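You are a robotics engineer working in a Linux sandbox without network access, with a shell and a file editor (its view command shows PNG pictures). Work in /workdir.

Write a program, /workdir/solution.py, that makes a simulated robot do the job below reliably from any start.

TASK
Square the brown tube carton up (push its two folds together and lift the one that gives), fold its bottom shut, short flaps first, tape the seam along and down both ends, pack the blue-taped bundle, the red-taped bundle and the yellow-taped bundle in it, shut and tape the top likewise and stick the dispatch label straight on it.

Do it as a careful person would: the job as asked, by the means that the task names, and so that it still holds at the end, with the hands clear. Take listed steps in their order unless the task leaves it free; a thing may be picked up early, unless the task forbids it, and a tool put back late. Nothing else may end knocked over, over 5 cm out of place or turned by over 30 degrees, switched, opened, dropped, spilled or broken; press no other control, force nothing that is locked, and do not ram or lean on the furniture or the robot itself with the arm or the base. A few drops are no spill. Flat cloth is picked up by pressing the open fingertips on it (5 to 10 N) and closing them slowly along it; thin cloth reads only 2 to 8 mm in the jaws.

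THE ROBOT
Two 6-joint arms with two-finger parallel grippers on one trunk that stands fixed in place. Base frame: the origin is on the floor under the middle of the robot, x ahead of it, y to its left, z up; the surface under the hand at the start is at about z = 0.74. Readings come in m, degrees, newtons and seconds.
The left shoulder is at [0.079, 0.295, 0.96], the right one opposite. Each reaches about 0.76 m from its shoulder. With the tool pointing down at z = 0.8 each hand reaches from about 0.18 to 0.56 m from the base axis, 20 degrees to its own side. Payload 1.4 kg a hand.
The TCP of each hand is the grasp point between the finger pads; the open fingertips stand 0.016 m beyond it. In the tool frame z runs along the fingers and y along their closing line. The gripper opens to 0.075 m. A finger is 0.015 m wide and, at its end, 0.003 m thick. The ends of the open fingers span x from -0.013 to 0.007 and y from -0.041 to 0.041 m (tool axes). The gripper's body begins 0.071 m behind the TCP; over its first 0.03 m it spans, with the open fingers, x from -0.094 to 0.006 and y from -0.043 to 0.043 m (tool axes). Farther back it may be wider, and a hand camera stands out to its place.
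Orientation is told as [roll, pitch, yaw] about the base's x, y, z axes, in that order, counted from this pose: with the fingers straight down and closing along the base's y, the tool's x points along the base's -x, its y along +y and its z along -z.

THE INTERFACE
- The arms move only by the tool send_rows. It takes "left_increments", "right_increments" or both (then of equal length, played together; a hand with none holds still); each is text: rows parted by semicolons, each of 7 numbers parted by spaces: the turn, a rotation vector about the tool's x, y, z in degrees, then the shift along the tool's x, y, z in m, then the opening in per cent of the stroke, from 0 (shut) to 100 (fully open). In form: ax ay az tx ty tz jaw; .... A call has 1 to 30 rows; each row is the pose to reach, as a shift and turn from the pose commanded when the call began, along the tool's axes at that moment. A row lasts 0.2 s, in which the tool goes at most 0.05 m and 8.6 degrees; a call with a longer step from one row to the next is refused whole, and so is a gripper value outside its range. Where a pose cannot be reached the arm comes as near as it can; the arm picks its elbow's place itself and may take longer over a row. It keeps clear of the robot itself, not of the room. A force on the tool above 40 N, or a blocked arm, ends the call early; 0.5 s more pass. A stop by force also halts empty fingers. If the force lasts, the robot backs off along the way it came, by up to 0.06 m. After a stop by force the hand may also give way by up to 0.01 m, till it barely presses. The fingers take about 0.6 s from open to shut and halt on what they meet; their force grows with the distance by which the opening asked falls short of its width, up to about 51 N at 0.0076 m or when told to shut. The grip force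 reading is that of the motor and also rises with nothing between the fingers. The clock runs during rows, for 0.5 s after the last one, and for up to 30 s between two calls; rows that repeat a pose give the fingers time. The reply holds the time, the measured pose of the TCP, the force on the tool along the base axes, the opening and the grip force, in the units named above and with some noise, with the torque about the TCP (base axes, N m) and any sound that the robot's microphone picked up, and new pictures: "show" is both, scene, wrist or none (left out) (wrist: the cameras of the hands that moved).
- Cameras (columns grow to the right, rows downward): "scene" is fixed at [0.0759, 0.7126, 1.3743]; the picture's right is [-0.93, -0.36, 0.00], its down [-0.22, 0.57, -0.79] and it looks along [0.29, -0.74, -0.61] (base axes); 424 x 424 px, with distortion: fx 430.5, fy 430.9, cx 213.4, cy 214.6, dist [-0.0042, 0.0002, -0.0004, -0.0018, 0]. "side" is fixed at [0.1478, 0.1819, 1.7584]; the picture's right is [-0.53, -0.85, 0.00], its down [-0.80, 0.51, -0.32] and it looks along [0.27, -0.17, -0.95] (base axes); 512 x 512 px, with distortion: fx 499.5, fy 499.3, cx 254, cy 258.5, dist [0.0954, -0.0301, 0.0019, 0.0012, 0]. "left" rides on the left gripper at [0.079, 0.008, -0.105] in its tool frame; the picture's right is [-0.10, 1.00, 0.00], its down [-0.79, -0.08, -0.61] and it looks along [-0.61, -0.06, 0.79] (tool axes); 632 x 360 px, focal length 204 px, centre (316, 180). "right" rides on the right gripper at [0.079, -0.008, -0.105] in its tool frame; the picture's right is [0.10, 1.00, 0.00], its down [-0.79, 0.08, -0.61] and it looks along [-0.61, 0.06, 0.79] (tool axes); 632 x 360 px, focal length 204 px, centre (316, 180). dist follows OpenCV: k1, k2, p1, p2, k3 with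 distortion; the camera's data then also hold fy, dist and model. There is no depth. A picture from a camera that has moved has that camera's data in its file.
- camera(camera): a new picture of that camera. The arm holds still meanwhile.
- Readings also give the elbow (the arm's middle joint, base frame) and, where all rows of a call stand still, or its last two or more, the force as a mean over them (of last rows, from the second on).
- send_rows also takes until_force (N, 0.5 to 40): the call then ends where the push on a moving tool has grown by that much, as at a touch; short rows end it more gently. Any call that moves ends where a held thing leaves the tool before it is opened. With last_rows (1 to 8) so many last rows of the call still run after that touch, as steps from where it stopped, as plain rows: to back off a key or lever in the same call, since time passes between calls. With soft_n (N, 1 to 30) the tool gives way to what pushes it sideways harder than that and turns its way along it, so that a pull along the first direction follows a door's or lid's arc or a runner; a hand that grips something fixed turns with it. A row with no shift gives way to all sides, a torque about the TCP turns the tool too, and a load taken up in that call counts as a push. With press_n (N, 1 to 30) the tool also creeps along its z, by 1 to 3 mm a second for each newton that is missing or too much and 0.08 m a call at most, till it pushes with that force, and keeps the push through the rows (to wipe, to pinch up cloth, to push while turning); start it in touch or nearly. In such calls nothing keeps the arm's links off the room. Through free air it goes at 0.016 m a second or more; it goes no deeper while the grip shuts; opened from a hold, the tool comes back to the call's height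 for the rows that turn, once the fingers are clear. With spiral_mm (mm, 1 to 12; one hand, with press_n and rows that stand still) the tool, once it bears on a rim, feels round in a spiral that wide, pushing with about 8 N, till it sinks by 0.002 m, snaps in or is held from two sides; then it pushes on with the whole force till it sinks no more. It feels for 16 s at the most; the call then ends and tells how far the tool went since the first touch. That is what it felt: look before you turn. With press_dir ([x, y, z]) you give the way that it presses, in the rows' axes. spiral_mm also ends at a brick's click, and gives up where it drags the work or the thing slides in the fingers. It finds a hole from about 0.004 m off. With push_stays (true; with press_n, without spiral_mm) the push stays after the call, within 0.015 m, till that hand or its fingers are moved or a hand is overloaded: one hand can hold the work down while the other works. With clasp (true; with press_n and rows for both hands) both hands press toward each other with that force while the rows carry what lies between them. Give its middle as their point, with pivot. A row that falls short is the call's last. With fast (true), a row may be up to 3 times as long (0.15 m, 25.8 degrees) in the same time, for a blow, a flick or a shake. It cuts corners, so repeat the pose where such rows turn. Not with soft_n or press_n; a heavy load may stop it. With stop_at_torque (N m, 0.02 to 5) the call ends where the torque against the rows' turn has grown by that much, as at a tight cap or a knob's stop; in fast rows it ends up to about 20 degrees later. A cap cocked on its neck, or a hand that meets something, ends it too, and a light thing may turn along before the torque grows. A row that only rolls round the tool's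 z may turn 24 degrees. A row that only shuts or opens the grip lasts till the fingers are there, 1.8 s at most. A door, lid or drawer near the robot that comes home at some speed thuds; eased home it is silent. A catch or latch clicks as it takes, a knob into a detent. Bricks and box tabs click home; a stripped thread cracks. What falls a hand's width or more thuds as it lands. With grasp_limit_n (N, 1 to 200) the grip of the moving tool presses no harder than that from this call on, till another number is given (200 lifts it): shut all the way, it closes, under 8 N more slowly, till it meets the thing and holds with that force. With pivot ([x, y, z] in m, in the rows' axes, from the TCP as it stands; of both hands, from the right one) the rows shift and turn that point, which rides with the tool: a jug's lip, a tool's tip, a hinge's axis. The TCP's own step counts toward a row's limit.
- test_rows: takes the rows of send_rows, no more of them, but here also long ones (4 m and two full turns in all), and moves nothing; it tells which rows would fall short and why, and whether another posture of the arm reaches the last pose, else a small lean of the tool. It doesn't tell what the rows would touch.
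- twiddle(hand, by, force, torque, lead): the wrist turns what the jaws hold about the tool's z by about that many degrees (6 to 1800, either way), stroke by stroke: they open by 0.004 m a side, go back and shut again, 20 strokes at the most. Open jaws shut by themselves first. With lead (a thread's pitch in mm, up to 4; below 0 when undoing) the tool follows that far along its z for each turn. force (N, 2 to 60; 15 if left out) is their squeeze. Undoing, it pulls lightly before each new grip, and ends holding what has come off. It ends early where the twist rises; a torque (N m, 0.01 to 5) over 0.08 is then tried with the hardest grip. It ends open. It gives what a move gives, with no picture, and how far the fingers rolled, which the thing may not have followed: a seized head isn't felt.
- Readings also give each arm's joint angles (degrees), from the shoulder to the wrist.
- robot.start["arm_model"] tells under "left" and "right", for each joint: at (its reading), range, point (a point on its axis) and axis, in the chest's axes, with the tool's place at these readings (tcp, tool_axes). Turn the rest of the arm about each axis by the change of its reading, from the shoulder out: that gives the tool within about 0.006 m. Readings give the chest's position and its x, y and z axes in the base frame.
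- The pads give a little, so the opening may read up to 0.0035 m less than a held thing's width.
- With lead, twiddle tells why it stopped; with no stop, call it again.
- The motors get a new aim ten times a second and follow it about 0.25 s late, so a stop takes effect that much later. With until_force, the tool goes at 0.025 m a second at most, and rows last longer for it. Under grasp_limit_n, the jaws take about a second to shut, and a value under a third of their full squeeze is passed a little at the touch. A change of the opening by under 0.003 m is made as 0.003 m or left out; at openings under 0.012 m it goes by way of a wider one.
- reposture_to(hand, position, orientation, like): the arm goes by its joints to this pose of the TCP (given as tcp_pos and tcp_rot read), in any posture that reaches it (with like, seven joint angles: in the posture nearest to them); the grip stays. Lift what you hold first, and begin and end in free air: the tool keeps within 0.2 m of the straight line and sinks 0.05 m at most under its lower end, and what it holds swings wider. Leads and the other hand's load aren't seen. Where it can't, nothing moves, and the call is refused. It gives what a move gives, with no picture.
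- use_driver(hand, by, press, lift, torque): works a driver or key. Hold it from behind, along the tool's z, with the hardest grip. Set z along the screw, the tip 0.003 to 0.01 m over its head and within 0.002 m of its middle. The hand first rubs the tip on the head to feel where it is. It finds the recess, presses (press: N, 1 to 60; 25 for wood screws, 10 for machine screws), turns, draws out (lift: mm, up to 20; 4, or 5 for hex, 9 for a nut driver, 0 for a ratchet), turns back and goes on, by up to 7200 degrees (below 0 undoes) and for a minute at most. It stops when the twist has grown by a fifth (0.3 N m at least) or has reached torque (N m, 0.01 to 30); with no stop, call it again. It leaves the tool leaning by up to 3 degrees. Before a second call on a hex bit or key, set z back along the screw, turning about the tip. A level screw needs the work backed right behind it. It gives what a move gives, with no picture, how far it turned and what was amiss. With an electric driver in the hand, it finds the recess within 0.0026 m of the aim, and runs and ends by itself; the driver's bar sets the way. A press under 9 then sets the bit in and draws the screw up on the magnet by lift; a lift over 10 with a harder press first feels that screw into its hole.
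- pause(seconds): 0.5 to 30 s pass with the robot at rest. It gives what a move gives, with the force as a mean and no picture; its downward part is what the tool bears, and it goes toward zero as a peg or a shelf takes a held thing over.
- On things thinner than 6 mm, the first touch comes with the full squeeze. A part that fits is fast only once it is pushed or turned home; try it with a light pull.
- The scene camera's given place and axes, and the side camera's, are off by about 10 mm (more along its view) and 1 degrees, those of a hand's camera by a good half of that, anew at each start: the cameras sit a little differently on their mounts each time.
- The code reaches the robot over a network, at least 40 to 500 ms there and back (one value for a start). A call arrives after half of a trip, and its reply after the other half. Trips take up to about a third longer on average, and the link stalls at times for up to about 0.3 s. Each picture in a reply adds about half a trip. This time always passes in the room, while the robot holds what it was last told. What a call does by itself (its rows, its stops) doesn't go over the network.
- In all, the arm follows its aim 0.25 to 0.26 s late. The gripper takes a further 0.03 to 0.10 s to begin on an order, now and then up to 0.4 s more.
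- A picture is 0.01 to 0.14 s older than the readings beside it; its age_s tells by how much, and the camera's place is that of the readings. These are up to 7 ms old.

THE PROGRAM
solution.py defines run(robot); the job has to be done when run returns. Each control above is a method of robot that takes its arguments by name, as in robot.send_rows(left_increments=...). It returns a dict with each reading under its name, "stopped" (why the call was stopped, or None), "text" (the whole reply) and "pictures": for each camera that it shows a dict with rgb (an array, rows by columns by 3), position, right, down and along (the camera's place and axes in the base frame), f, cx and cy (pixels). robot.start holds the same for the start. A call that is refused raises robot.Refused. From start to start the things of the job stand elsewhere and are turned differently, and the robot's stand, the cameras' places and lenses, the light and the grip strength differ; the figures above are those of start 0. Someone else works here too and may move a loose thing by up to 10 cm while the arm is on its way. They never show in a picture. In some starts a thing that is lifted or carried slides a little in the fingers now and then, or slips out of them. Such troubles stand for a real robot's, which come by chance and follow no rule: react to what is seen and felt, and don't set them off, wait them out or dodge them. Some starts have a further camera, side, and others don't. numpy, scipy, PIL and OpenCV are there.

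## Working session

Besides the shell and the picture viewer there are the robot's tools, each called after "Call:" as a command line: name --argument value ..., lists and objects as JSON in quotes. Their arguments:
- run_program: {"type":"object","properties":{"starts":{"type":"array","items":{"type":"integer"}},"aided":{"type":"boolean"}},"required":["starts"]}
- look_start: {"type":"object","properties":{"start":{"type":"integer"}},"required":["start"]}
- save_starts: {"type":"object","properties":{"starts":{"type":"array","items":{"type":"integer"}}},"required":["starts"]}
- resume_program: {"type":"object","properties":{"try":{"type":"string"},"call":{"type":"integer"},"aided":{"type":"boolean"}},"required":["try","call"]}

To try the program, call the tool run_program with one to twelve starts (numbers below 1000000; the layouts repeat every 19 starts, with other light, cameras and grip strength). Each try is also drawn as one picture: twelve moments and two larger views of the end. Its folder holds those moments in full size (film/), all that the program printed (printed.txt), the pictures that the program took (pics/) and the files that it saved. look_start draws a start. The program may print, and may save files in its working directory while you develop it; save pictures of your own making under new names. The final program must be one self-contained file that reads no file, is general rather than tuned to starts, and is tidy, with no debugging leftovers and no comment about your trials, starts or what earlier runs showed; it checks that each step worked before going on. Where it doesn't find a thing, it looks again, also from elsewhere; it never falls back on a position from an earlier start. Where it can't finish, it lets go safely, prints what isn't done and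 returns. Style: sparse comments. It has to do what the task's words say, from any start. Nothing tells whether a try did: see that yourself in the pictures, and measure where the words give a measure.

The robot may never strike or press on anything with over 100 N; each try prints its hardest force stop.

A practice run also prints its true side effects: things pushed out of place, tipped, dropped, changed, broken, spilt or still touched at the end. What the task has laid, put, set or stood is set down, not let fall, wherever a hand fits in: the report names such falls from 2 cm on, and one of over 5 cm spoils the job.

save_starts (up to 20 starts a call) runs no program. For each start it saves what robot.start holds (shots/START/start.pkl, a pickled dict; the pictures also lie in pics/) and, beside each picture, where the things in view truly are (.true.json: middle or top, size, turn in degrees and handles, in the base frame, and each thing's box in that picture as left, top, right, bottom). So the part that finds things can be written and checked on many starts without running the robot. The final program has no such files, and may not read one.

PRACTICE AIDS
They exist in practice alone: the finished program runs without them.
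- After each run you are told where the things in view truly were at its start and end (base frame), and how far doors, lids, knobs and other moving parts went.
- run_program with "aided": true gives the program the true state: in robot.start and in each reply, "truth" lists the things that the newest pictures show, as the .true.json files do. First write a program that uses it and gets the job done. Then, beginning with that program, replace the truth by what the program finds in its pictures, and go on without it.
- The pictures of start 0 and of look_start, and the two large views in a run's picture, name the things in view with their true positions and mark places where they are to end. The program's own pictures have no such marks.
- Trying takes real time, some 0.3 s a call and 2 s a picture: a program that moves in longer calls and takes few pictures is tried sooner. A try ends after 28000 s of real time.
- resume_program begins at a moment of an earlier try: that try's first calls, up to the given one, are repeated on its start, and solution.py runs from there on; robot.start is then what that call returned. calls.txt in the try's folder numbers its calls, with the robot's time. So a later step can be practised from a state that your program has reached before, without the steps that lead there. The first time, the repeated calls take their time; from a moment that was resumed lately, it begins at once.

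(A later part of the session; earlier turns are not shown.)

```bash
cd /workdir && cat src/80_closing.py
```

```text
# ---------------------------------------------------------------- folding the flaps

# The carton's x points left or toward the robot's left, so flap 0 is the left short one and flap 3 the far long one.
TRAPPED, FOLDED = (85, 0, 85, 40), (85, 42, 85, 42)
FLAP_STAGES = (OPEN, (0, 0, 50, 0), (50, 0, 50, 0), TRAPPED, FOLDED, SHUT)


class Folding(Opening):
    @plan(swing=(-20, 0, 20), lean=(66, 72, 76), along=(-0.02, 0, 0.02))
    def creasing(self, carton, k, c):
        hand, R = "left" if k else "right", carton.wall(k).R @ aim(c.swing, c.lean)

        def edge(angle):
            return with_point(EDGE, carton.flap(k, angle) @ vec(0, c.along, FLAP - 0.002), R)

        arm = self.stance(hand, edge(column(0, 0, 40, 80)).moved(z=column(0.04, 0, 0, 0)))
        ease = least(self.ease(arm), 10 + self.ease(arm, avoid=[*carton.walls(), carton.leaf(1), carton.leaf(3)]))
        return SimpleNamespace(ease=ease, hand=hand, edge=edge, ready={hand: (edge(carton.flaps[k]).moved(z=0.04), 0)})

    def crease(self, k):
        """From across the carton, the fingers' sloping edge bears down on a short flap, which slides inward along it."""
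        m = self.prepare(self.creasing, k)
        hand, first = m.hand, self.carton.flaps[k]
        angles = np.linspace(first, 82, 9)
        down = m.edge(angles)
        self.move(0.1, **{hand: m.edge(first).moved(z=0.008)})
        self.move(0.05, **{hand: pushing(hand, down, np.interp(angles - first, (0, 10, 35), (3, 5, 7))[:, None] * down.R[:, 0], EDGE)})
        self.move(0.1, **{hand: [m.edge(vec(65, 45, 25)), m.edge(10).moved(z=0.04)]})
        self.bend(**{OTHER[hand]: 52})
        self.review([hand], *self.stages())

    def stages(self):
        return [self.carton.but(flaps=flaps) for flaps in FLAP_STAGES]

    def far_grip(self, carton, c):
        return lambda angle, at=carton.at: pinch(carton.but(at=at).flap(3, angle), c.along, 0.058, -1, c.lean)

    @plan(lean=(54, 74, 86), along=(0.075, 0.088, 0.1))
    def dragging(self, carton, goal, c):
        far, angle = self.far_grip(carton, c), 50 * (carton.flaps[3] > 25)
        on_way = carton.but(at=carton.at.blend(goal, column(0.25, 0.5, 0.75, 1)))
        arms = self.stance("left", far(angle, on_way.at)), self.stance("left", far(0.8 * angle, goal).along(z=column(0, -0.045)), 30)
        return SimpleNamespace(ease=least(*map(self.ease, arms), self.room(on_way.bulk(0.06)), self.support(on_way.bulk()) + 5))

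    @plan(**dragging.ranges, swing=(-5, 0, 15), near_lean=(54, 74, 86), near_along=(0.075, 0.088, 0.1))
    def folding(self, carton, goal, c):
        def across(angle, lean, out=0.0):
            return with_point(LENS, carton.flap(2, angle).moved(z=CARD) @ vec(0.002 + out, -0.015, 0.058), carton.frame.R @ aim(c.swing, lean))

        def near(angle):
            return pinch(carton.flap(1, angle), c.near_along, 0.058, -1, c.near_lean)

        far, first = self.far_grip(carton, c), carton.flaps[3]
        away = across(90, 46).moved(*np.moveaxis(toward(carton.at, column(0, -0.05), column(0.015, 0.03), column(0.03, 0.1)), -1, 0))
        ready = {"left": (far(first).along(z=-0.045), 40)}
        eases = [self.ease(self.stance("left", far(first).along(z=column(-0.045, 0)), 40))]
        if goal is not None:
            eases += [self.dragging(carton.but(flaps=TRAPPED), goal, c).ease]
        if first < 25:
            right = self.stance("right", across(column(40, 70, 100, 100), column(72, 78, 40, 40), column(0.035, 0, 0, 0)))
            eases += [self.ease(self.stance("left", far(column(0, 0, 0, 40))), right) + 8, self.ease(self.stance("right", away)), self.ease(self.stance("left", far(80)))]
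            ready["right"] = (across(carton.flaps[2] - 8, 72, 0.03), 0)
        if carton.flaps[1] < 25:
            right = near(column(0, 0, 40, 80, 42)).along(z=column(-0.045, 0, 0, 0, -0.045))
            eases += [self.ease(self.stance("right", right, 20), self.stance("left", far(48)))]
        return SimpleNamespace(ease=least(*eases), far=far, near=near, across=across, away=away, ready=ready)

    def roll(self, hand, grip, angles, down=7.0):
        self.move(0.05, 20, **{hand: pushing(hand, grip(vec(*angles)), -np.reshape(down, (-1, 1)) * UP)})
        if not 0.001 < self.width(hand) < 0.006:
            raise Trouble("the flap is not in the fingers")

    def nip(self, hand, grip, angle):
        self.move(0.06, **{hand: grip(angle)})
        self.grip(hand, 0)
        self.roll(hand, grip, [angle], 0)

    def leave(self, hand, pose):
        self.move(0.05, 20, **{hand: pose})
        self.grip(hand, 30)
        self.move(0.08, **{hand: pose.along(z=-0.045)})

    def bend(self, **angles):
        self.place(self.carton.but(flaps=[angles.get(name, angle) for name, angle in zip(("left", "near", "right", "far"), self.carton.flaps)]))

    def trap(self, m):
        """The right hand holds both short flaps down, with its tip and its camera, while the left rolls the far flap over them."""
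        angles, leans, forces = np.array([(40, 72, 0), (55, 75, 3), (70, 78, 4), (85, 78, 4), (90, 62, 4), (95, 46, 5), (100, 40, 5)], float).T
        self.move(0.05, 20, right=pushing("right", m.across(angles, leans), -forces[:, None] * self.carton.flap(2, angles).R[..., 0], LENS))
        self.roll("left", m.far, np.linspace(self.carton.flaps[3], 40, 5))
        self.move(0.1, right=m.away)
        self.roll("left", m.far, (50, 60, 70, 80, 80, 65, 48), (7, 7, 7, 7, 8, 5, 2.5))
        self.bend(left=86, right=86, far=48)

    def fold_near(self, m):
        first = self.carton.flaps[1]
        self.grip("right", 40)
        self.go("right", m.near(first).along(z=-0.045))
        self.nip("right", m.near, first)
        self.roll("right", m.near, (*np.linspace(first, 80, 9), 80, 65, 50), (7,) * 9 + (8, 5, 2))
        self.leave("right", m.near(42))
        self.bend(near=42)

    def drag(self, m, goal):
        """The left hand takes the carton along by the flap that it pinches."""
        self.rest("right")
        angle = 50 * (self.carton.flaps[3] > 25)
        lifted = not angle and not self.carton.sealed
        for _ in range(3):
            at = self.carton.at
            far, turned = at.gap(goal)
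            if far < 0.008 and turned < 3:
                break
            pull = 5.0 * self.carton.sealed * unit(goal.p - at.p) * min(1.0, far / 0.01) + (1.0 if lifted else -2.5) * UP
            on_way = m.far(angle, at.blend(goal, np.linspace(0, 1, 9))).moved(z=0.015 * lifted)
            self.move(0.06, 20, left=pushing("left", on_way, pull))
            self.roll("left", lambda angle: m.far(angle, goal), [angle], 0 if lifted else 2.5)
            grip, tool = goal.inv() @ m.far(angle, goal), self.tool("left")
            yaw = (tool @ grip.inv()).yaw
            self.place(self.carton.but(at=spot(*(tool.p - rz(yaw) @ grip.p)[:2], yaw)))
            if not self.inspect(["left"], 1.5):
                raise Trouble("the carton has not followed")
        self.leave("left", m.far(0.84 * angle, self.carton.at))
        self.bend(far=0.8 * angle)
        self.review(["left"], *self.stages())

    def fold(self, goal):
        """Folds whichever long flaps are still open, and brings the carton to where it can be taped."""
        m = self.prepare(self.folding, goal)
        self.nip("left", m.far, self.carton.flaps[3])
        if self.carton.flaps[3] < 25:
            self.trap(m)
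        if self.carton.flaps[1] < 25:
            self.roll("left", m.far, [48], 2.5)
            self.fold_near(m)
        self.drag(m, goal)

    def folding_uses(self, carton):
        return [(self.creasing, carton, 2), (self.creasing, carton, 0), (self.folding, carton, None)]


# ---------------------------------------------------------------- taping

GUN_BALLS = np.array([(x, -0.017, GUN_MIDDLE, 0.02) for x in (-0.138, -0.105)] + [(0.1, -0.025, GUN_MIDDLE, 0.031), (0.14, -0.043, GUN_MIDDLE, 0.028)]
                     + [(0.028 + 0.03 * cos(a), 0.007 + 0.03 * sin(a), GUN_MIDDLE, 0.03) for a in range(0, 360, 72)])
GUN_WEIGHT, GUN_JAW, NOSE = 4.9, 70, ROLLER + GUN_MIDDLE * UP
GUN_UPRIGHT = np.array([[-1.0, 0, 0], [0, 0, 1], [0, 1, 0]])

# The roller's way: place along the seam, height, the gun's tilt, and the push along and down.
UP_THE_END = np.array([(-0.134, -0.061, 75, 5, 0), (-0.134, -0.005, 75, 5, 0), (-0.131, 0.009, 75, 3, 3), (-0.122, 0.013, 72, 0, 5), (-0.03, 0.013, 70, 0, 5)])
ALONG_THE_TOP = np.array([(0.04, 0.013, 55, 0, 5), (0.11, 0.013, 35, 0, 5), (0.118, 0.015, 30, 0, 4), (0.124, 0.013, 30, 0, 3), (0.128, 0.008, 30, 0, 2)])
DOWN_THE_END = np.array([(0.128, 0, 30, 0, 1), (0.126, -0.006, 30, -2, 0), (0.124, -0.012, 30, -5, 0), (0.124, -0.025, 30, -6, 0), (0.124, -0.061, 30, -6, 0)])
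CUT = np.array([(0.124, -0.061, 44, -5, 0), (0.124, -0.061, 57, -5, 0)])


def gun_grip(backward, lean, along=-0.061):
    return Pose(vec(along, -0.017, GUN_MIDDLE - 0.006), aim(180 * backward, lean))


class Taping(Folding):
    @plan(along=(-0.1, -0.062, -0.06, 8), lean=(-10, 10, 50))
    def turning(self, at, goal, c):
        grip, on_way = gun_grip(False, c.lean, c.along), at.blend(goal, column(0, 0, 0.33, 0.66, 1, 1))
        arm = self.stance("right", on_way.moved(z=column(0.06, 0, 0.025, 0.025, 0, 0.06)) @ grip, GUN_JAW)
        boxes = GUN.boxes(at.blend(goal, column(0.33, 0.66, 1)))
        clear = [8 + 1000 * least(self.carton.bulk(FLAP).distance(box.points((3, 2, 1))).min(-1)) for box in boxes]
        ease = least(self.ease(arm, avoid=self.boxes["carton"], without=[GUN.name]) + 5, *clear, *[self.room(box, [GUN.name]) for box in boxes],
                     self.support(Box(goal, (-0.06, -0.04, 0), (0.1, 0.05, 0))))
        return SimpleNamespace(ease=ease, grip=grip, ready={"right": ((at @ grip).moved(z=0.06), GUN_JAW)})

    @plan(lean=(-12, 0, 12))
    def wielding(self, at, c):
        grip = gun_grip(True, c.lean)
        arm = self.stance("right", at.moved(z=column(0.1, 0)) @ grip, GUN_JAW)
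        ease = self.ease(arm, avoid=self.boxes["carton"], without=[GUN.name])
        return SimpleNamespace(ease=ease, grip=grip, ready={"right": ((at @ grip).moved(z=0.06), GUN_JAW)})

    def holds_gun(self):
        return 0.017 < self.width("right") < 0.026

    def lift_gun(self, method, *given, **ranges):
        for _ in range(4):
            motion = self.best(method, self.at[GUN.name], *given, **ranges)
            self.stand_by(motion)
            if not self.check(GUN, "right"):
                continue
            pose = self.at[GUN.name] @ motion.grip
            self.move(0.08, right=[pose.moved(z=0.04), pose.moved(z=0.01)])
            self.exact(0.0015, right=pose)
            self.grip("right", 0)
            if self.holds_gun():
                self.hold("right", motion.grip, GUN_BALLS, GUN_WEIGHT)
                self.move(0.06, right=pose.moved(z=0.025))
            if self.holds_gun():
                del self.boxes[GUN.name]
                return motion.grip
            self.set_down("right", pose, GUN_JAW)
            self.move(0.1, right=pose.moved(z=0.06))
            self.look_for(GUN)
        raise Trouble("the tape gun cannot be picked up")

    def lay_gun(self, goal, grip):
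        self.set_down("right", goal @ grip, GUN_JAW)
        self.move(0.1, right=(goal @ grip).moved(z=0.06))
        self.note(GUN, (*goal.p[:2], goal.yaw))
        self.check(GUN, "right")

    def turn_gun(self, goal):
        grip = self.lift_gun(self.turning, goal)
        self.move(0.08, right=self.at[GUN.name].blend(goal, np.linspace(0, 1, 5)).moved(z=0.025) @ grip)
        self.lay_gun(goal, grip)

    def take_gun(self, lean):
        """Taping needs the hand the other way round on the handle than the gun's place allows, so it is turned first."""
        if self.best(self.wielding, self.at[GUN.name], lean=(lean, lean, lean)).ease < 8:
            at, held = self.at[GUN.name], plan(lean=(lean, lean, lean))(lambda at, c: self.wielding(at, c))
            x, y, yaw = *at.p[:2], at.yaw
            self.turn_gun(self.best_spot(lambda goal: [(self.turning, at, goal), (held, goal)], x=(0.22, x, 0.7), y=(-0.65, y, 0), yaw=(20, 65, 150))[0])
        return self.lift_gun(self.wielding, lean=(lean, lean, lean))

    @plan(lean=(-12, 0, 12), astride_swing=(-25, 0, 25), astride_lean=(30, 45, 72), aside_at=(-0.01, 0.02, 0.05), aside_swing=(-15, 30, 75), aside_lean=(30, 50, 72))
    def taping(self, carton, c):
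        frame, grip = carton.frame, gun_grip(True, c.lean)
        held = np.column_stack([gun_grip(True, np.mean(c.lean)).inv() @ GUN_BALLS[:, :3], GUN_BALLS[:, 3]])

        def gun(x, z, tilt):
            return frame @ with_point(NOSE, vec(x, 0, z), ry(-np.asarray(tilt)) @ GUN_UPRIGHT) @ grip

        def astride(z):
            return frame @ with_point(TIP, vec(0.085, 0, z), aim(180 + c.astride_swing, c.astride_lean))

        def aside(z):
            return frame @ with_point(TIP, vec(c.aside_at, -0.066, z), aim(90 + c.aside_swing, c.aside_lean))

        early = self.stance("right", gun(column(-0.175, -0.134, -0.122, -0.03), column(0, -0.061, 0.013, 0.013), column(75, 75, 72, 70)), 29, held)
        late = self.stance("right", gun(column(-0.03, 0.04, 0.128, 0.134, 0.134, 0.165), column(0.013, 0.013, 0.013, -0.061, -0.061, -0.05), column(70, 55, 30, 30, 57, 57)), 29, held)
        ease = least(self.ease(early, self.stance("left", astride(column(0.09, 0.005, 0.005, 0.03)), 50)),
                     self.ease(late, self.stance("left", aside(column(0.04, 0, 0, 0, 0, 0)))))
        return SimpleNamespace(ease=ease, gun=gun, astride=astride, aside=aside, roller=grip.inv() @ NOSE,
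                               ready={"right": (gun(-0.175, 0, 75), 0), "left": (astride(0.09), 100)})

    def draw(self, m, way, speed=0.03):
        x, z, tilt, along, down = way.T
        self.move(speed, 15, right=pushing("right", m.gun(x, z, tilt), toward(self.carton.at, along, 0, -down), m.roller))

    def tape(self):
        """The left hand holds the long flaps down, then the carton, while the right draws the gun up, along and down."""
        lean = self.best(self.taping, self.carton).c.lean
        grip = self.take_gun(lean)
        m = self.prepare(self.taping, lean=lean)
        for z, down, jaw in ((0.062, 0, 100), (0.045, 6, 100), (0.035, 9, 75), (0.025, 11, 58), (0.015, 14, 45), (0.005, 18, 35)):
            self.move(0.05, jaw={"left": jaw}, left=pushing("left", m.astride(z), -down * UP))
        self.move(0.08, right=[m.gun(-0.16, -0.061, 75), m.gun(-0.142, -0.061, 75)])
        self.heard = ""
        self.draw(m, UP_THE_END)
        self.move(0.1, left=[pushing("left", m.astride(0.005), -10 * UP), m.astride(0.01), m.astride(0.05)])
        self.move(0.15, jaw={"left": 0}, left=m.aside(0.04))
        self.move(0.08, left=[m.aside(0.005), pushing("left", m.aside(0.002), -20 * UP)])
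        self.draw(m, ALONG_THE_TOP, 0.04)
        self.draw(m, DOWN_THE_END, 0.02)
        self.draw(m, CUT)
        self.move(0.05, right=m.gun(0.17, -0.05, 57))
        self.move(0.1, left=[m.aside(0.005), m.aside(0.05)])
        self.place(self.carton.but(flaps=SHUT))
        self.rest("left")
        goal = self.at[GUN.name]
        self.go("right", (goal @ grip).moved(z=0.05))
        self.lay_gun(goal, grip)
        self.review(["left"], *self.stages())

    def taping_spot(self, carton):
        def uses(at):
            there = carton.but(at=at)
            return [(self.taping, there), (self.dragging, carton.but(flaps=TRAPPED), at)]

        return self.best_spot(uses, x=(0.28, 0.44, 0.62), y=(-0.32, -0.04, 0.25), yaw=(100, 145, 185))

    def shut(self):
        for k in (2, 0):
            if max(self.carton.flaps[k], self.carton.flaps[3]) < 25:
                return self.crease(k)
        self.fold(self.taping_spot(self.carton)[0])

    def folding_spot(self, lying, hand, *more):
        def uses(at):
            upright = Carton(at, 90, OPEN, lying.sealed)
            return [*self.folding_uses(upright), (self.standing, lying, hand, at), *[(method, upright) for method in more]]

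        return self.best_spot(uses, x=(0.28, 0.39, 0.58), y=(-0.2, 0.02, 0.25), yaw=(65, 90, 125))

    def stand_up(self, *more):
        self.stand("right", self.folding_spot(self.carton, "right", *more)[0])

    def close(self):
        self.persist(lambda: min(self.carton.flaps[1::2]) > 25 and self.best(self.taping, self.carton).ease > 3, self.shut, 7, lambda: self.locate(*self.stages()))
```

```bash
cd /workdir && cat src/90_packing.py; ./lg 102_start5 | tail -60
```

```text
# ---------------------------------------------------------------- turning the carton over

class Turning(Taping):
    @plan(swing=(-35, 10, 50), left_lean=(25, 50, 70), right_lean=(30, 55, 72))
    def shifting(self, carton, goal, c):
        def tip(hand, at, out=0.0):
            k, R = (3, aim(180 + c.swing, c.left_lean)) if hand == "left" else (1, aim(180, c.right_lean))
            return carton.but(at=at).wall(k) @ with_point(TIP, vec(0.004 + out, 0, -0.025), R)

        jaws, on_way = {"left": 0, "right": 90}, carton.at.blend(goal, column(0, 0.33, 0.66, 1))
        arms = [self.stance(hand, tip(hand, on_way, column(0.03, 0, 0, 0.03)), jaws[hand]) for hand in HANDS]
        bulk = carton.but(at=carton.at.blend(goal, column(0.33, 0.66, 1))).bulk()
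        return SimpleNamespace(ease=least(self.ease(*arms), self.room(bulk), self.support(bulk) + 5), tip=tip,
                               ready={hand: (tip(hand, carton.at, 0.03), jaws[hand]) for hand in HANDS})

    def shift(self, goal):
        """Slides the shut carton along between one fingertip on its far wall and two on its near wall."""
        m = self.prepare(self.shifting, goal)
        at = self.carton.at
        on_way = at.blend(goal, np.array([0, *np.linspace(0, 1, 7), 1]))
        pull = 3.0 * self.carton.sealed * unit(goal.p - at.p) * column(0, *[1] * 7, 0)
        self.move(0.06, **{hand: m.tip(hand, at, 0.004) for hand in HANDS})
        self.move(0.05, 20, **{hand: pushing(hand, m.tip(hand, on_way), pull + toward(on_way, y=3 if hand == "left" else -3)) for hand in HANDS})
        self.move(0.05, **{hand: [m.tip(hand, goal), m.tip(hand, goal, 0.03)] for hand in HANDS})
        self.place(self.carton.but(at=goal))
        self.review(HANDS, self.carton.but(at=at))

    @plan(swing=(-20, 10, 50), left_lean=(50, 65, 78), camera=EITHER, right_lean=(40, 55, 68))
    def toppling(self, carton, c):
        foot = carton.wall(3).along(CARD / 2, 0, -carton.height)

        def left(angle, height, out=0.0):
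            return with_point(TIP, foot.turned(ry(angle)) @ vec(out, 0, height), foot.R @ aim(180 + c.swing, c.left_lean, 90 * sign(c.camera)))

        def right(angle, out=0.0):
            return with_point(TIP, foot.turned(ry(angle)) @ vec(-0.167 - out, 0, 0.155), foot.R @ ry(0.3 * angle) @ aim(0, c.right_lean))

        lying = Lying(carton.at.turned(rz(180)).along(y=0.2), 90, OPEN, True)
        lefts = left(column(0, 20, 45, 80, 82), column(0.045, 0.045, 0.15, 0.155, 0.24), column(0.03, 0, 0, 0, 0))
        ease = least(self.ease(self.stance("left", lefts), self.stance("right", right(column(0, 20, 45, 45, 45), column(0.03, 0, 0, 0, 0)), 90)),
                     self.room(Box(foot, (-0.17, -0.125, 0), (0.185, 0.125, 0.17))), self.room(Box(foot, (-0.1, -0.125, 0.1), (0.12, 0.125, 0.25))),
                     self.support(Box(foot, (0, -0.11, 0), (0.185, 0.11, 0))) + 5)
        return SimpleNamespace(ease=ease, left=left, right=right, lying=lying, ready={"left": (left(0, 0.045, 0.03), 0), "right": (right(0, 0.03), 90)})

    def topple(self):
        """The right hand tips the carton over; the left first stops its foot, then catches it and lets it down."""
        m, upright = self.prepare(self.toppling), self.carton
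        first = vec(0, 5, 10, 15, 20)
        self.move(0.05, left=m.left(0, 0.045, 0.003), right=m.right(0, 0.004))
        self.move(0.05, left=m.left(first, 0.045), right=m.right(first))
        self.move(0.12, left=[m.left(20, 0.045, 0.02), m.left(45, 0.15)])
        self.move(0.05, right=m.right(vec(25, 30, 35, 40, 45)))
        self.move(0.06, left=[m.left(vec(55, 65), 0.15), m.left(vec(72, 80), 0.155), m.left(82, 0.24)])
        self.place(m.lying)
        self.review(HANDS, upright)

    def lay_down(self):
        carton = self.carton

        def uses(at):
            lying = Lying(at.turned(rz(180)).along(y=0.2), 90, OPEN, True)
            return [(self.toppling, carton.but(at=at)), (self.grasping, lying, "right")]

        ease = min(self.best(*use).ease for use in uses(carton.at))
        if ease < 10:
            goal, better = self.best_spot(lambda at: uses(at) + [(self.shifting, carton, at)], x=(0.3, 0.43, 0.6), y=(-0.32, -0.13, 0.1), yaw=(140, 178, 215))
            if better > ease + 5:
                return self.shift(goal)
        self.topple()

    def turn_over(self):
        self.persist(lambda: isinstance(self.carton, Lying), self.lay_down)


# ---------------------------------------------------------------- packing

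# The hand's way in: along and across the carton, its height over the table, its tilt across and its share of the lean.
WAY_IN = np.array([(-0.015, 0, 0.265, 0, 1), (-0.015, 0, 0.225, 0, 1), (0.004, 0, 0.215, 0, 0.75), (0.002, 0, 0.185, 0, 0), (0, 0, 0.13, 0, 0),
                   (0, 0.02, 0.09, 8, 0), (0, 0.044, 0.055, 17, 0), (0, 0.044, 0.036, 17, 0)])


class Packing(Turning):
    @plan(lean=(10, 20, 24))
    def packing(self, carton, c):
        def put(slot, along, across, height, tilt, share):
            return carton.at @ Pose(vec(along, slot * across, height), rx(slot * tilt) @ aim(180, share * c.lean))

        arms = [self.stance("left", put(slot, *way.T[..., None])) for slot, way in ((1, WAY_IN[[0, 2, 3, 7]]), (-1, WAY_IN[6:]))]
        return SimpleNamespace(ease=least(*map(self.ease, arms)), put=put, ready={"left": (put(0, *WAY_IN[0]), 0)})

    def put_in(self, bundle, slot):
        if self.best(self.taking, self.at[bundle.name], bundle, lean=(0, 0, 0)).ease < 5:
            self.park(bundle)
        self.take(bundle, lean=(0, 0, 0))
        m = self.prepare(self.packing)
        way = m.put(slot, *WAY_IN.T).listed()
        self.move(0.06, left=way[:-1])
        self.set_down("left", way[-1], 62)
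        self.move(0.1, left=[way[-1].along(z=-0.04), m.put(0, 0, 0, vec(0.14, 0.2, 0.245), 0, vec(0, 0.25, 0.75))])

    def pack(self):
        for bundle, slot in zip(BUNDLES, (1, -1, 0)):
            self.put_in(bundle, slot)


# ---------------------------------------------------------------- labelling

class Labelling(Packing):
    @plan(swing=(-35, 0, 35, 8), lean=(58, 70, 80), camera=EITHER, end=EITHER, along=(-0.04, 0, 0.04, 8), pad_yaw=(-180, 0, 180, 0), pad_lean=(5, 35, 65))
    def labelling(self, carton, hand, c):
        grip = with_point(TIP, vec(0.012 - LABEL_HALF[0], 0, LABEL_HEIGHT), aim(c.swing, c.lean, 90 * sign(c.camera)))
        place = carton.frame @ Pose(vec(c.along, 0.04, CARD / 2), rz(90 + 90 * sign(c.end)))

        def taken(back=0.0, up=0.0):
            return self.at[LABEL.name].along(-back, 0, up) @ grip

        def laid(ahead, up):
            return place @ with_point(TIP, vec(0.007 - LABEL_HALF[0] + ahead, 0, up), aim(c.swing, c.lean - 5, 90 * sign(c.camera)))

        def pad(up):
            return place @ with_point(TIP, vec(0.025, 0, up), aim(c.pad_yaw, c.pad_lean))

        taking = self.stance(hand, taken(column(0.035, 0, 0.04), column(0.01, 0, 0.07)), 35)
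        laying = self.stance(hand, laid(column(0.02, 0, -0.04), column(0.09, 0.006, 0.025)))
        ease = least(self.ease(taking, avoid=[carton.bulk()], without=[LABEL.name]), 10 + laying.gap(carton.bulk(), FINGERS),
                     self.ease(laying, self.stance(OTHER[hand], pad(column(0.09, 0, 0)), 30)))
        return SimpleNamespace(ease=ease, taken=taken, laid=laid, pad=pad, place=place, ready={hand: (taken(0.035, 0.01), 35)})

    def stick(self):
        hand = max(HANDS, key=lambda hand: self.best(self.labelling, self.carton, hand).ease)
        other, m = OTHER[hand], self.best(self.labelling, self.carton, hand)
        self.stand_by(m)
        self.check(LABEL, hand)
        self.exact(**{hand: m.taken()})
        self.grip(hand, 0)
        self.move(0.06, **{hand: m.taken(vec(0.01, 0.04, 0.05), vec(0.015, 0.07, 0.12))})
        self.go(hand, m.laid(0.02, 0.09), 0.15)
        self.grip(other, 30)
        self.go(other, m.pad(0.09))
        self.inspect(HANDS)
        m = self.suited(self.labelling, self.carton, hand, m.c)
        self.move(0.04, **{hand: m.laid(vec(0.017, 0.012, 0.006, 0), vec(0.06, 0.04, 0.02, 0.006))})
        self.move(0.06, **{other: [m.pad(0.03), m.pad(0.004), pushing(other, m.pad(0), -5 * UP)]})
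        self.grip(hand, 20)
        self.move(0.04, **{hand: m.laid(vec(-0.025, -0.04), vec(0.012, 0.025))})
        self.rest(hand)
        self.move(0.06, **{other: [m.pad(0.003), m.pad(0.06)]})
        self.wipe(m.place)

    @plan(turn=(-25, 0, 25), end=EITHER, lean=(-10, 20, 55))
    def wiping(self, carton, hand, place, c):
        def pad(along, up):
            return place @ with_point(TIP, vec(along, 0, up), aim(90 + 90 * sign(c.end) + c.turn, c.lean))

        arm = self.stance(hand, pad(column(0.02, -0.05, 0.05), column(0.05, 0, 0)), 75)
        return SimpleNamespace(ease=self.ease(arm), pad=pad, ready={hand: (pad(0.02, 0.05), 30)})

    def wipe(self, place):
        hand = max(HANDS, key=lambda hand: self.best(self.wiping, self.carton, hand, place).ease)
        m = self.best(self.wiping, self.carton, hand, place)
        self.stand_by(m)
        for jaw in (25, 70):
            self.move(0.06, jaw={hand: jaw}, **{hand: [m.pad(0.02, 0.012), m.pad(0.02, 0.003)]})
            self.move(0.05, **{hand: [pushing(hand, m.pad(vec(0.02, 0.048, -0.048), 0), -5 * UP), m.pad(-0.048, 0.012)]})
        self.move(0.08, **{hand: m.pad(0.02, 0.07)})
        self.inspect([hand])

    def finish(self):
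        self.rest()
        if self.at[GUN.name].gap(self.home)[1] > 5:
            self.turn_gun(self.home)
        self.rest()
 640 == tape
 640 TAPE   t=1156
 640   plan taping 21 [lean=0.0755 astride_swing=1.14 astride_lean=43.7 aside_at=0.0263 aside_swing=42.9 aside_lean=58] 0.8s
 640   plan wielding 75 [lean=0.0755] 0.0s
 640   plan wielding 75 [lean=0.0755] 0.0s
 643     R[273 -402 986.0] f[-0.  -0.1  0.7] w52.5 y(473 -25 765 56)
 647   check tape gun True (0.435 -0.459 56.9) true(0.438 -0.452 0.769 57.0)
 648     R[413 -520 757.0] f[ 0.1  0.  -0.4] w52.5 
 649     R[414 -521 745.8] f[ 0.3  0.1 -1.1] w52.5 
 650     R[414 -520 745.2] f[ 0.1  0.1 -0.3] w21.8 
 651     R[417 -521 773.9] f[-0.4 -0.2  0.1] w21.8 gun(441 -455 796 57)
 651   plan taping 21 [lean=0.0755 astride_swing=1.09 astride_lean=45.1 aside_at=0.0264 aside_swing=44.6 aside_lean=58.4] 0.4s
 654     L[274 402 985.4] f[-0.2 -0.1  1.2] w74.6 gun(617 -117 996 -27)
 659   inspect True C(0.477 -0.016 144.4) c90 f[86 39 85 42] share [0.72] n 384 true(0.427 -0.087 0.792 146.0)
 660     L[409 31 909.9] f[ 1.6 -0.8 -2.3] w74.6 r(498 18 765 -125)
 661     L[403 37 882.5] f[ 1.1 -0.5 -6.5] w74.9 bt49 ft55
 662     L[400 40 868.1] f[ 0.4 -0.5 -8.4] w56.1 bt65 ft71 rt88
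 663     L[401 43 858.2] f[  0.4  -0.9 -10.8] w42.9 bt76 ft80 lt89
 664     L[399 42 844.6] f[ -0.9  -0.3 -12.1] w33.3 bt90 ft90
 665     L[396 42 839.2] f[  2.9  -2.3 -21.3] w26.7 
 666     R[588 -68 1000.1] f[-0.8  0.3 -0.5] w21.8 gun(594 -103 938 -29)
   <667 send_rows> heard: rip, snap, rip, rip, rip
   <668 send_rows> heard: rip, rip
 668     R[479 9 1063.6] f[-1.8 -1.3 -4.5] w21.8 gun(488 -28 1007 -32)
 669     L[409 35 894.9] f[-2.1  1.5  2.7] w26.4 
 670     L[494 53 883.6] f[-0.8  1.   0.7] w0.0 
 671     L[493 56 840.5] f[ -0.8   0.4 -19. ] w0.0 
   <672 send_rows> heard: rip, rip, rip, rip
 673     R[249 172 974.0] f[-0.2 -1.2 -0.3] w21.8 gun(276 116 946 -34)
   <674 send_rows> heard: rip, rip, snap, rip
 674     R[257 167 923.1] f[ 6.6 -1.  -2. ] w21.8 gun(281 112 897 -33)
   <675 send_rows> heard: rip, rip, snap
 675     R[318 125 986.2] f[ 5.4 -1.4 -1.8] w21.8 gun(330 83 935 -30)
 676     R[277 153 990.4] f[ 1.4  0.9 -0.9] w21.8 gun(292 107 937 -32)
 677     L[493 52 896.8] f[-0.1  0.6  0.6] w0.0 
 681 LAY_GUN (0.435 -0.459 56.9) (-0.061 -0.017 -0.0)  t=1269
 682     R[416 -522 754.2] f[ 0.3  0.3 -2.2] w21.8 gun(441 -454 776 56)
 683     R[416 -522 746.1] f[ 0.   0.1 -1. ] w21.8 gun(440 -454 769 56)
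 684     R[415 -522 746.1] f[-0.   0.1 -1.2] w52.8 
 685     R[415 -519 807.1] f[-0.3 -0.3  1. ] w52.8 
 688   check tape gun True (0.437 -0.459 56.3) true(0.440 -0.454 0.769 56.0)
 691   inspect True C(0.474 -0.016 145.0) c89 f[90 92 90 92] share [0.85] n 464 true(0.427 -0.087 0.792 146.0)
 691 == stick
 691 STICK   t=1275
 691   plan labelling -75 [swing=-31.2 lean=78.6 camera=-1 end=0.34 along=6.11e-05 pad_yaw=162 pad_lean=34.8] 0.3s
 691   plan labelling 21 [swing=6.05 lean=69.3 camera=-0.441 end=0.26 along=-0.00216 pad_yaw=-51.4 pad_lean=45.8] 0.3s
 691   plan labelling 21 [swing=6.05 lean=69.3 camera=-0.441 end=0.26 along=-0.00216 pad_yaw=-51.4 pad_lean=45.8] 0.3s
 692     R[415 -519 808.1] f[-0.2 -0.3  0.8] w25.7 
 697   check label True (0.684 -0.308 -0.6) true(0.685 -0.300 0.815 -90.0)
 698     R[638 -308 814.5] f[ 2.  -0.  -0.5] w25.7 
 699     R[643 -308 825.3] f[ 1.9 -0.3 -2.1] w0.0 lab(689 -300 821 -90)
 700     R[589 -306 935.7] f[-2.6  0.2  1.1] w0.0 lab(628 -301 908 -90)
 702     L[274 400 984.8] f[-0.2  0.1  0.6] w22.1 lab(452 -51 901 -124)
 707   inspect True C(0.477 -0.023 144.8) c91 f[90 91 90 92] share [0.62] n 469 true(0.427 -0.087 0.792 146.0)
 708     R[417 -30 862.5] f[ 0.3  0.8 -1.7] w0.0 lab(451 -56 852 -124)
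 709     L[475 -70 846.8] f[ 0.7 -1.9 -7. ] w22.1 
 710     R[417 -30 860.6] f[-0.5  0.8 -1.1] w14.9 lab(450 -56 848 -124)
 711     R[381 -5 872.8] f[-0.5  0.  -0.1] w14.9 
 711  TROUBLE in go: no way for the right hand
 711 END t=1320 cpu=53
```

```bash
cd /workdir && ls runs/102_start5 runs/102_start5/film | head -80; ./lg 102_start5 | head -150 | cut -c1-170 | grep -v "^ *[0-9]* *[LR]\["
```

```text
runs/102_start5:
calls.txt
ck_467.pkl
ck_481.pkl
ck_502.pkl
ck_517.pkl
ck_537.pkl
ck_557.pkl
ck_575.pkl
ck_586.pkl
ck_598.pkl
ck_613.pkl
ck_623.pkl
ck_640.pkl
ck_681.pkl
ck_691.pkl
ck_711.pkl
film
film.png
log.txt
o_0474.jpg
o_0481.jpg
o_0487.jpg
o_0496.jpg
o_0502.jpg
o_0508.jpg
o_0517.jpg
o_0523.jpg
o_0532.jpg
o_0543.jpg
o_0552.jpg
o_0562.jpg
o_0570.jpg
o_0580.jpg
o_0586.jpg
o_0592.jpg
o_0598.jpg
o_0605.jpg
o_0629.jpg
o_0634.jpg
o_0640.jpg
o_0647.jpg
o_0659.jpg
o_0688.jpg
o_0691.jpg
o_0697.jpg
o_0707.jpg
pics
printed.txt
solution.py
truth.pkl
v_474.pkl
v_481.pkl
v_487.pkl
v_496.pkl
v_502.pkl
v_508.pkl
v_517.pkl
v_532.pkl
v_552.pkl
v_570.pkl
v_580.pkl
v_586.pkl
v_592.pkl
v_598.pkl
v_605.pkl
v_629.pkl
v_634.pkl
v_640.pkl
v_659.pkl
v_691.pkl
v_707.pkl

runs/102_start5/film:
00_575s.png
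01_677s.png
02_799s.png
03_857s.png
04_908s.png
05_964s.png
 467 == job.__dict__.update(home=spot(0.493,-0.498,5))
 467 == turn_over
 467   plan toppling -27 [swing=50 left_lean=78 camera=-0.937 right_lean=55] 0.3s
 467   plan grasping 58 [facing=-0.963 lean=9.75 along=0.000344 bend=15] 0.1s
 467   spot (0.463 -0.129 179.0) 50 6.2s
 467 SHIFT (0.463 -0.129 179.0)  t=805
 467   plan shifting 49 [swing=32.8 left_lean=53.3 right_lean=52.2] 0.2s
 474   inspect True C(0.482 -0.070 147.5) c90 f[90 90 90 91] share [0.75] n 518 true(0.434 -0.136 0.871 -32.0)
 481   inspect True C(0.463 -0.128 179.3) c88 f[90 89 90 91] share [0.71] n 500 true(0.457 -0.207 0.871 -1.0)
 481   plan toppling 34 [swing=10 left_lean=59.1 camera=-0.652 right_lean=55] 0.3s
 481   plan grasping 58 [facing=-0.586 lean=9.75 along=0.000435 bend=15] 0.1s
 481 TOPPLE   t=833
 481   plan toppling 34 [swing=10 left_lean=59.1 camera=-0.652 right_lean=55] 0.3s
 487   inspect True C(0.459 -0.130 175.9) c91 f[90 89 90 91] share [0.7] n 495 true(0.457 -0.207 0.871 -1.0)
 496   inspect False L(0.473 0.070 -4.1) c90 f[0 0 0 0] share [0.55] n 465 true(0.466 0.066 0.905 -2.0)
 502   locate None L(0.470 0.064 -2.8) c90 f[0 0 0 0] share [0.94, 0.06] n 34 true(0.466 0.066 0.905 -2.0)
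 502 == job.stand_up(job.packing)
 502   spot (0.411 0.033 85.2) 5 15.3s
 502 STAND right (0.411 0.033 85.2)  t=863
 502   plan standing 46 [facing=-0.251 lean=33.9 along=0.0317 bend=15.5 last=85.1] 1.2s
 508   inspect True L(0.470 0.063 -2.8) c90 f[ 1  1  0 -1] share [0.98] n 538 true(0.466 0.066 0.905 -2.0)
 517   inspect True C(0.413 0.040 84.5) c90 f[-1  3  2 -2] share [0.9] n 367 true(0.327 0.047 0.792 85.0)
 517 == pack
 517 PUT_IN blue bundle 1  t=908
 517   plan taking 14 [facing=-0.121 lean=0] 0.0s
 517   plan taking 14 [facing=-0.121 lean=0] 0.0s
 523   check blue bundle True (0.303 0.536 -43.6) true(0.296 0.533 0.758 47.0)
 526   plan packing 22 [lean=23.6] 0.1s
 532   inspect True C(0.411 0.039 84.3) c90 f[-1  5  3  2] share [0.95] n 413 true(0.327 0.047 0.792 85.0)
 537 PUT_IN red bundle -1  t=954
 537   plan taking 29 [facing=0 lean=0] 0.0s
 537   plan taking 29 [facing=0 lean=0] 0.0s
 543   check red bundle True (0.369 0.571 135.5) true(0.363 0.569 0.758 46.0)
 546   plan packing 22 [lean=23.5] 0.1s
 552   inspect True C(0.416 0.035 86.5) c90 f[-1  4  4  0] share [0.96] n 425 true(0.331 0.040 0.792 87.0)
 557 PUT_IN yellow bundle 0  t=1000
 557   plan taking 42 [facing=-0.121 lean=0] 0.0s
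 557   plan taking 42 [facing=-0.121 lean=0] 0.0s
 562   check yellow bundle True (0.404 0.660 135.4) true(0.398 0.655 0.758 46.0)
 565   plan packing 16 [lean=22.1] 0.0s
 570   inspect True C(0.415 0.035 86.6) c90 f[-1  4  4  0] share [0.95] n 418 true(0.331 0.040 0.792 87.0)
 575 == close
 575 CREASE 2  t=1036
 575   plan creasing 35 [swing=-1.43 lean=72.1 along=4.38e-05] 0.1s
 580   inspect True C(0.415 0.034 87.9) c91 f[-1  3  0  1] share [0.79] n 345 true(0.331 0.040 0.792 87.0)
 586   inspect True C(0.415 0.034 86.9) c90 f[ 0  2 52  2] share [0.83] n 269 true(0.331 0.040 0.792 87.0)
 586 CREASE 0  t=1051
 586   plan creasing 34 [swing=5.17 lean=71.2 along=0.000746] 0.1s
 592   inspect True C(0.416 0.033 85.8) c89 f[ 1  1 52  2] share [0.7] n 280 true(0.331 0.040 0.792 87.0)
 598   inspect True C(0.416 0.035 86.3) c90 f[54  0 52  0] share [0.93] n 233 true(0.331 0.040 0.792 87.0)
 598   spot (0.484 -0.022 148.5) 24 6.6s
 598 FOLD (0.484 -0.022 148.5)  t=1075
 598   plan folding 5 [lean=73.4 along=0.0841 swing=-0.0861 near_lean=75 near_along=0.0878] 0.7s
 605   inspect True C(0.416 0.034 85.7) c90 f[55  1 52 -2] share [0.79] n 360 true(0.331 0.040 0.792 87.0)
 613 FOLD_NEAR namespace(ease=np.fl  t=1114
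 623 DRAG namespace(ease=np.fl (0.484 -0.022 148.5)  t=1136
 629   inspect True C(0.470 -0.041 141.7) c92 f[86 42 86 54] share [0.69] n 380 true(0.416 -0.106 0.792 142.0)
 634   inspect True C(0.480 -0.020 147.0) c92 f[86 42 85 57] share [0.72] n 389 true(0.432 -0.088 0.792 147.0)
 640   inspect True C(0.476 -0.018 145.1) c91 f[86 41 85 42] share [0.77] n 443 true(0.427 -0.087 0.792 146.0)
 640   plan taping 21 [lean=0.0755 astride_swing=1.14 astride_lean=43.7 aside_at=0.0263 aside_swing=42.9 aside_lean=58] 0.8s
 640 == tape
 640 TAPE   t=1156
 640   plan taping 21 [lean=0.0755 astride_swing=1.14 astride_lean=43.7 aside_at=0.0263 aside_swing=42.9 aside_lean=58] 0.8s
 640   plan wielding 75 [lean=0.0755] 0.0s
 640   plan wielding 75 [lean=0.0755] 0.0s
 647   check tape gun True (0.435 -0.459 56.9) true(0.438 -0.452 0.769 57.0)
 651   plan taping 21 [lean=0.0755 astride_swing=1.09 astride_lean=45.1 aside_at=0.0264 aside_swing=44.6 aside_lean=58.4] 0.4s
 659   inspect True C(0.477 -0.016 144.4) c90 f[86 39 85 42] share [0.72] n 384 true(0.427 -0.087 0.792 146.0)
```

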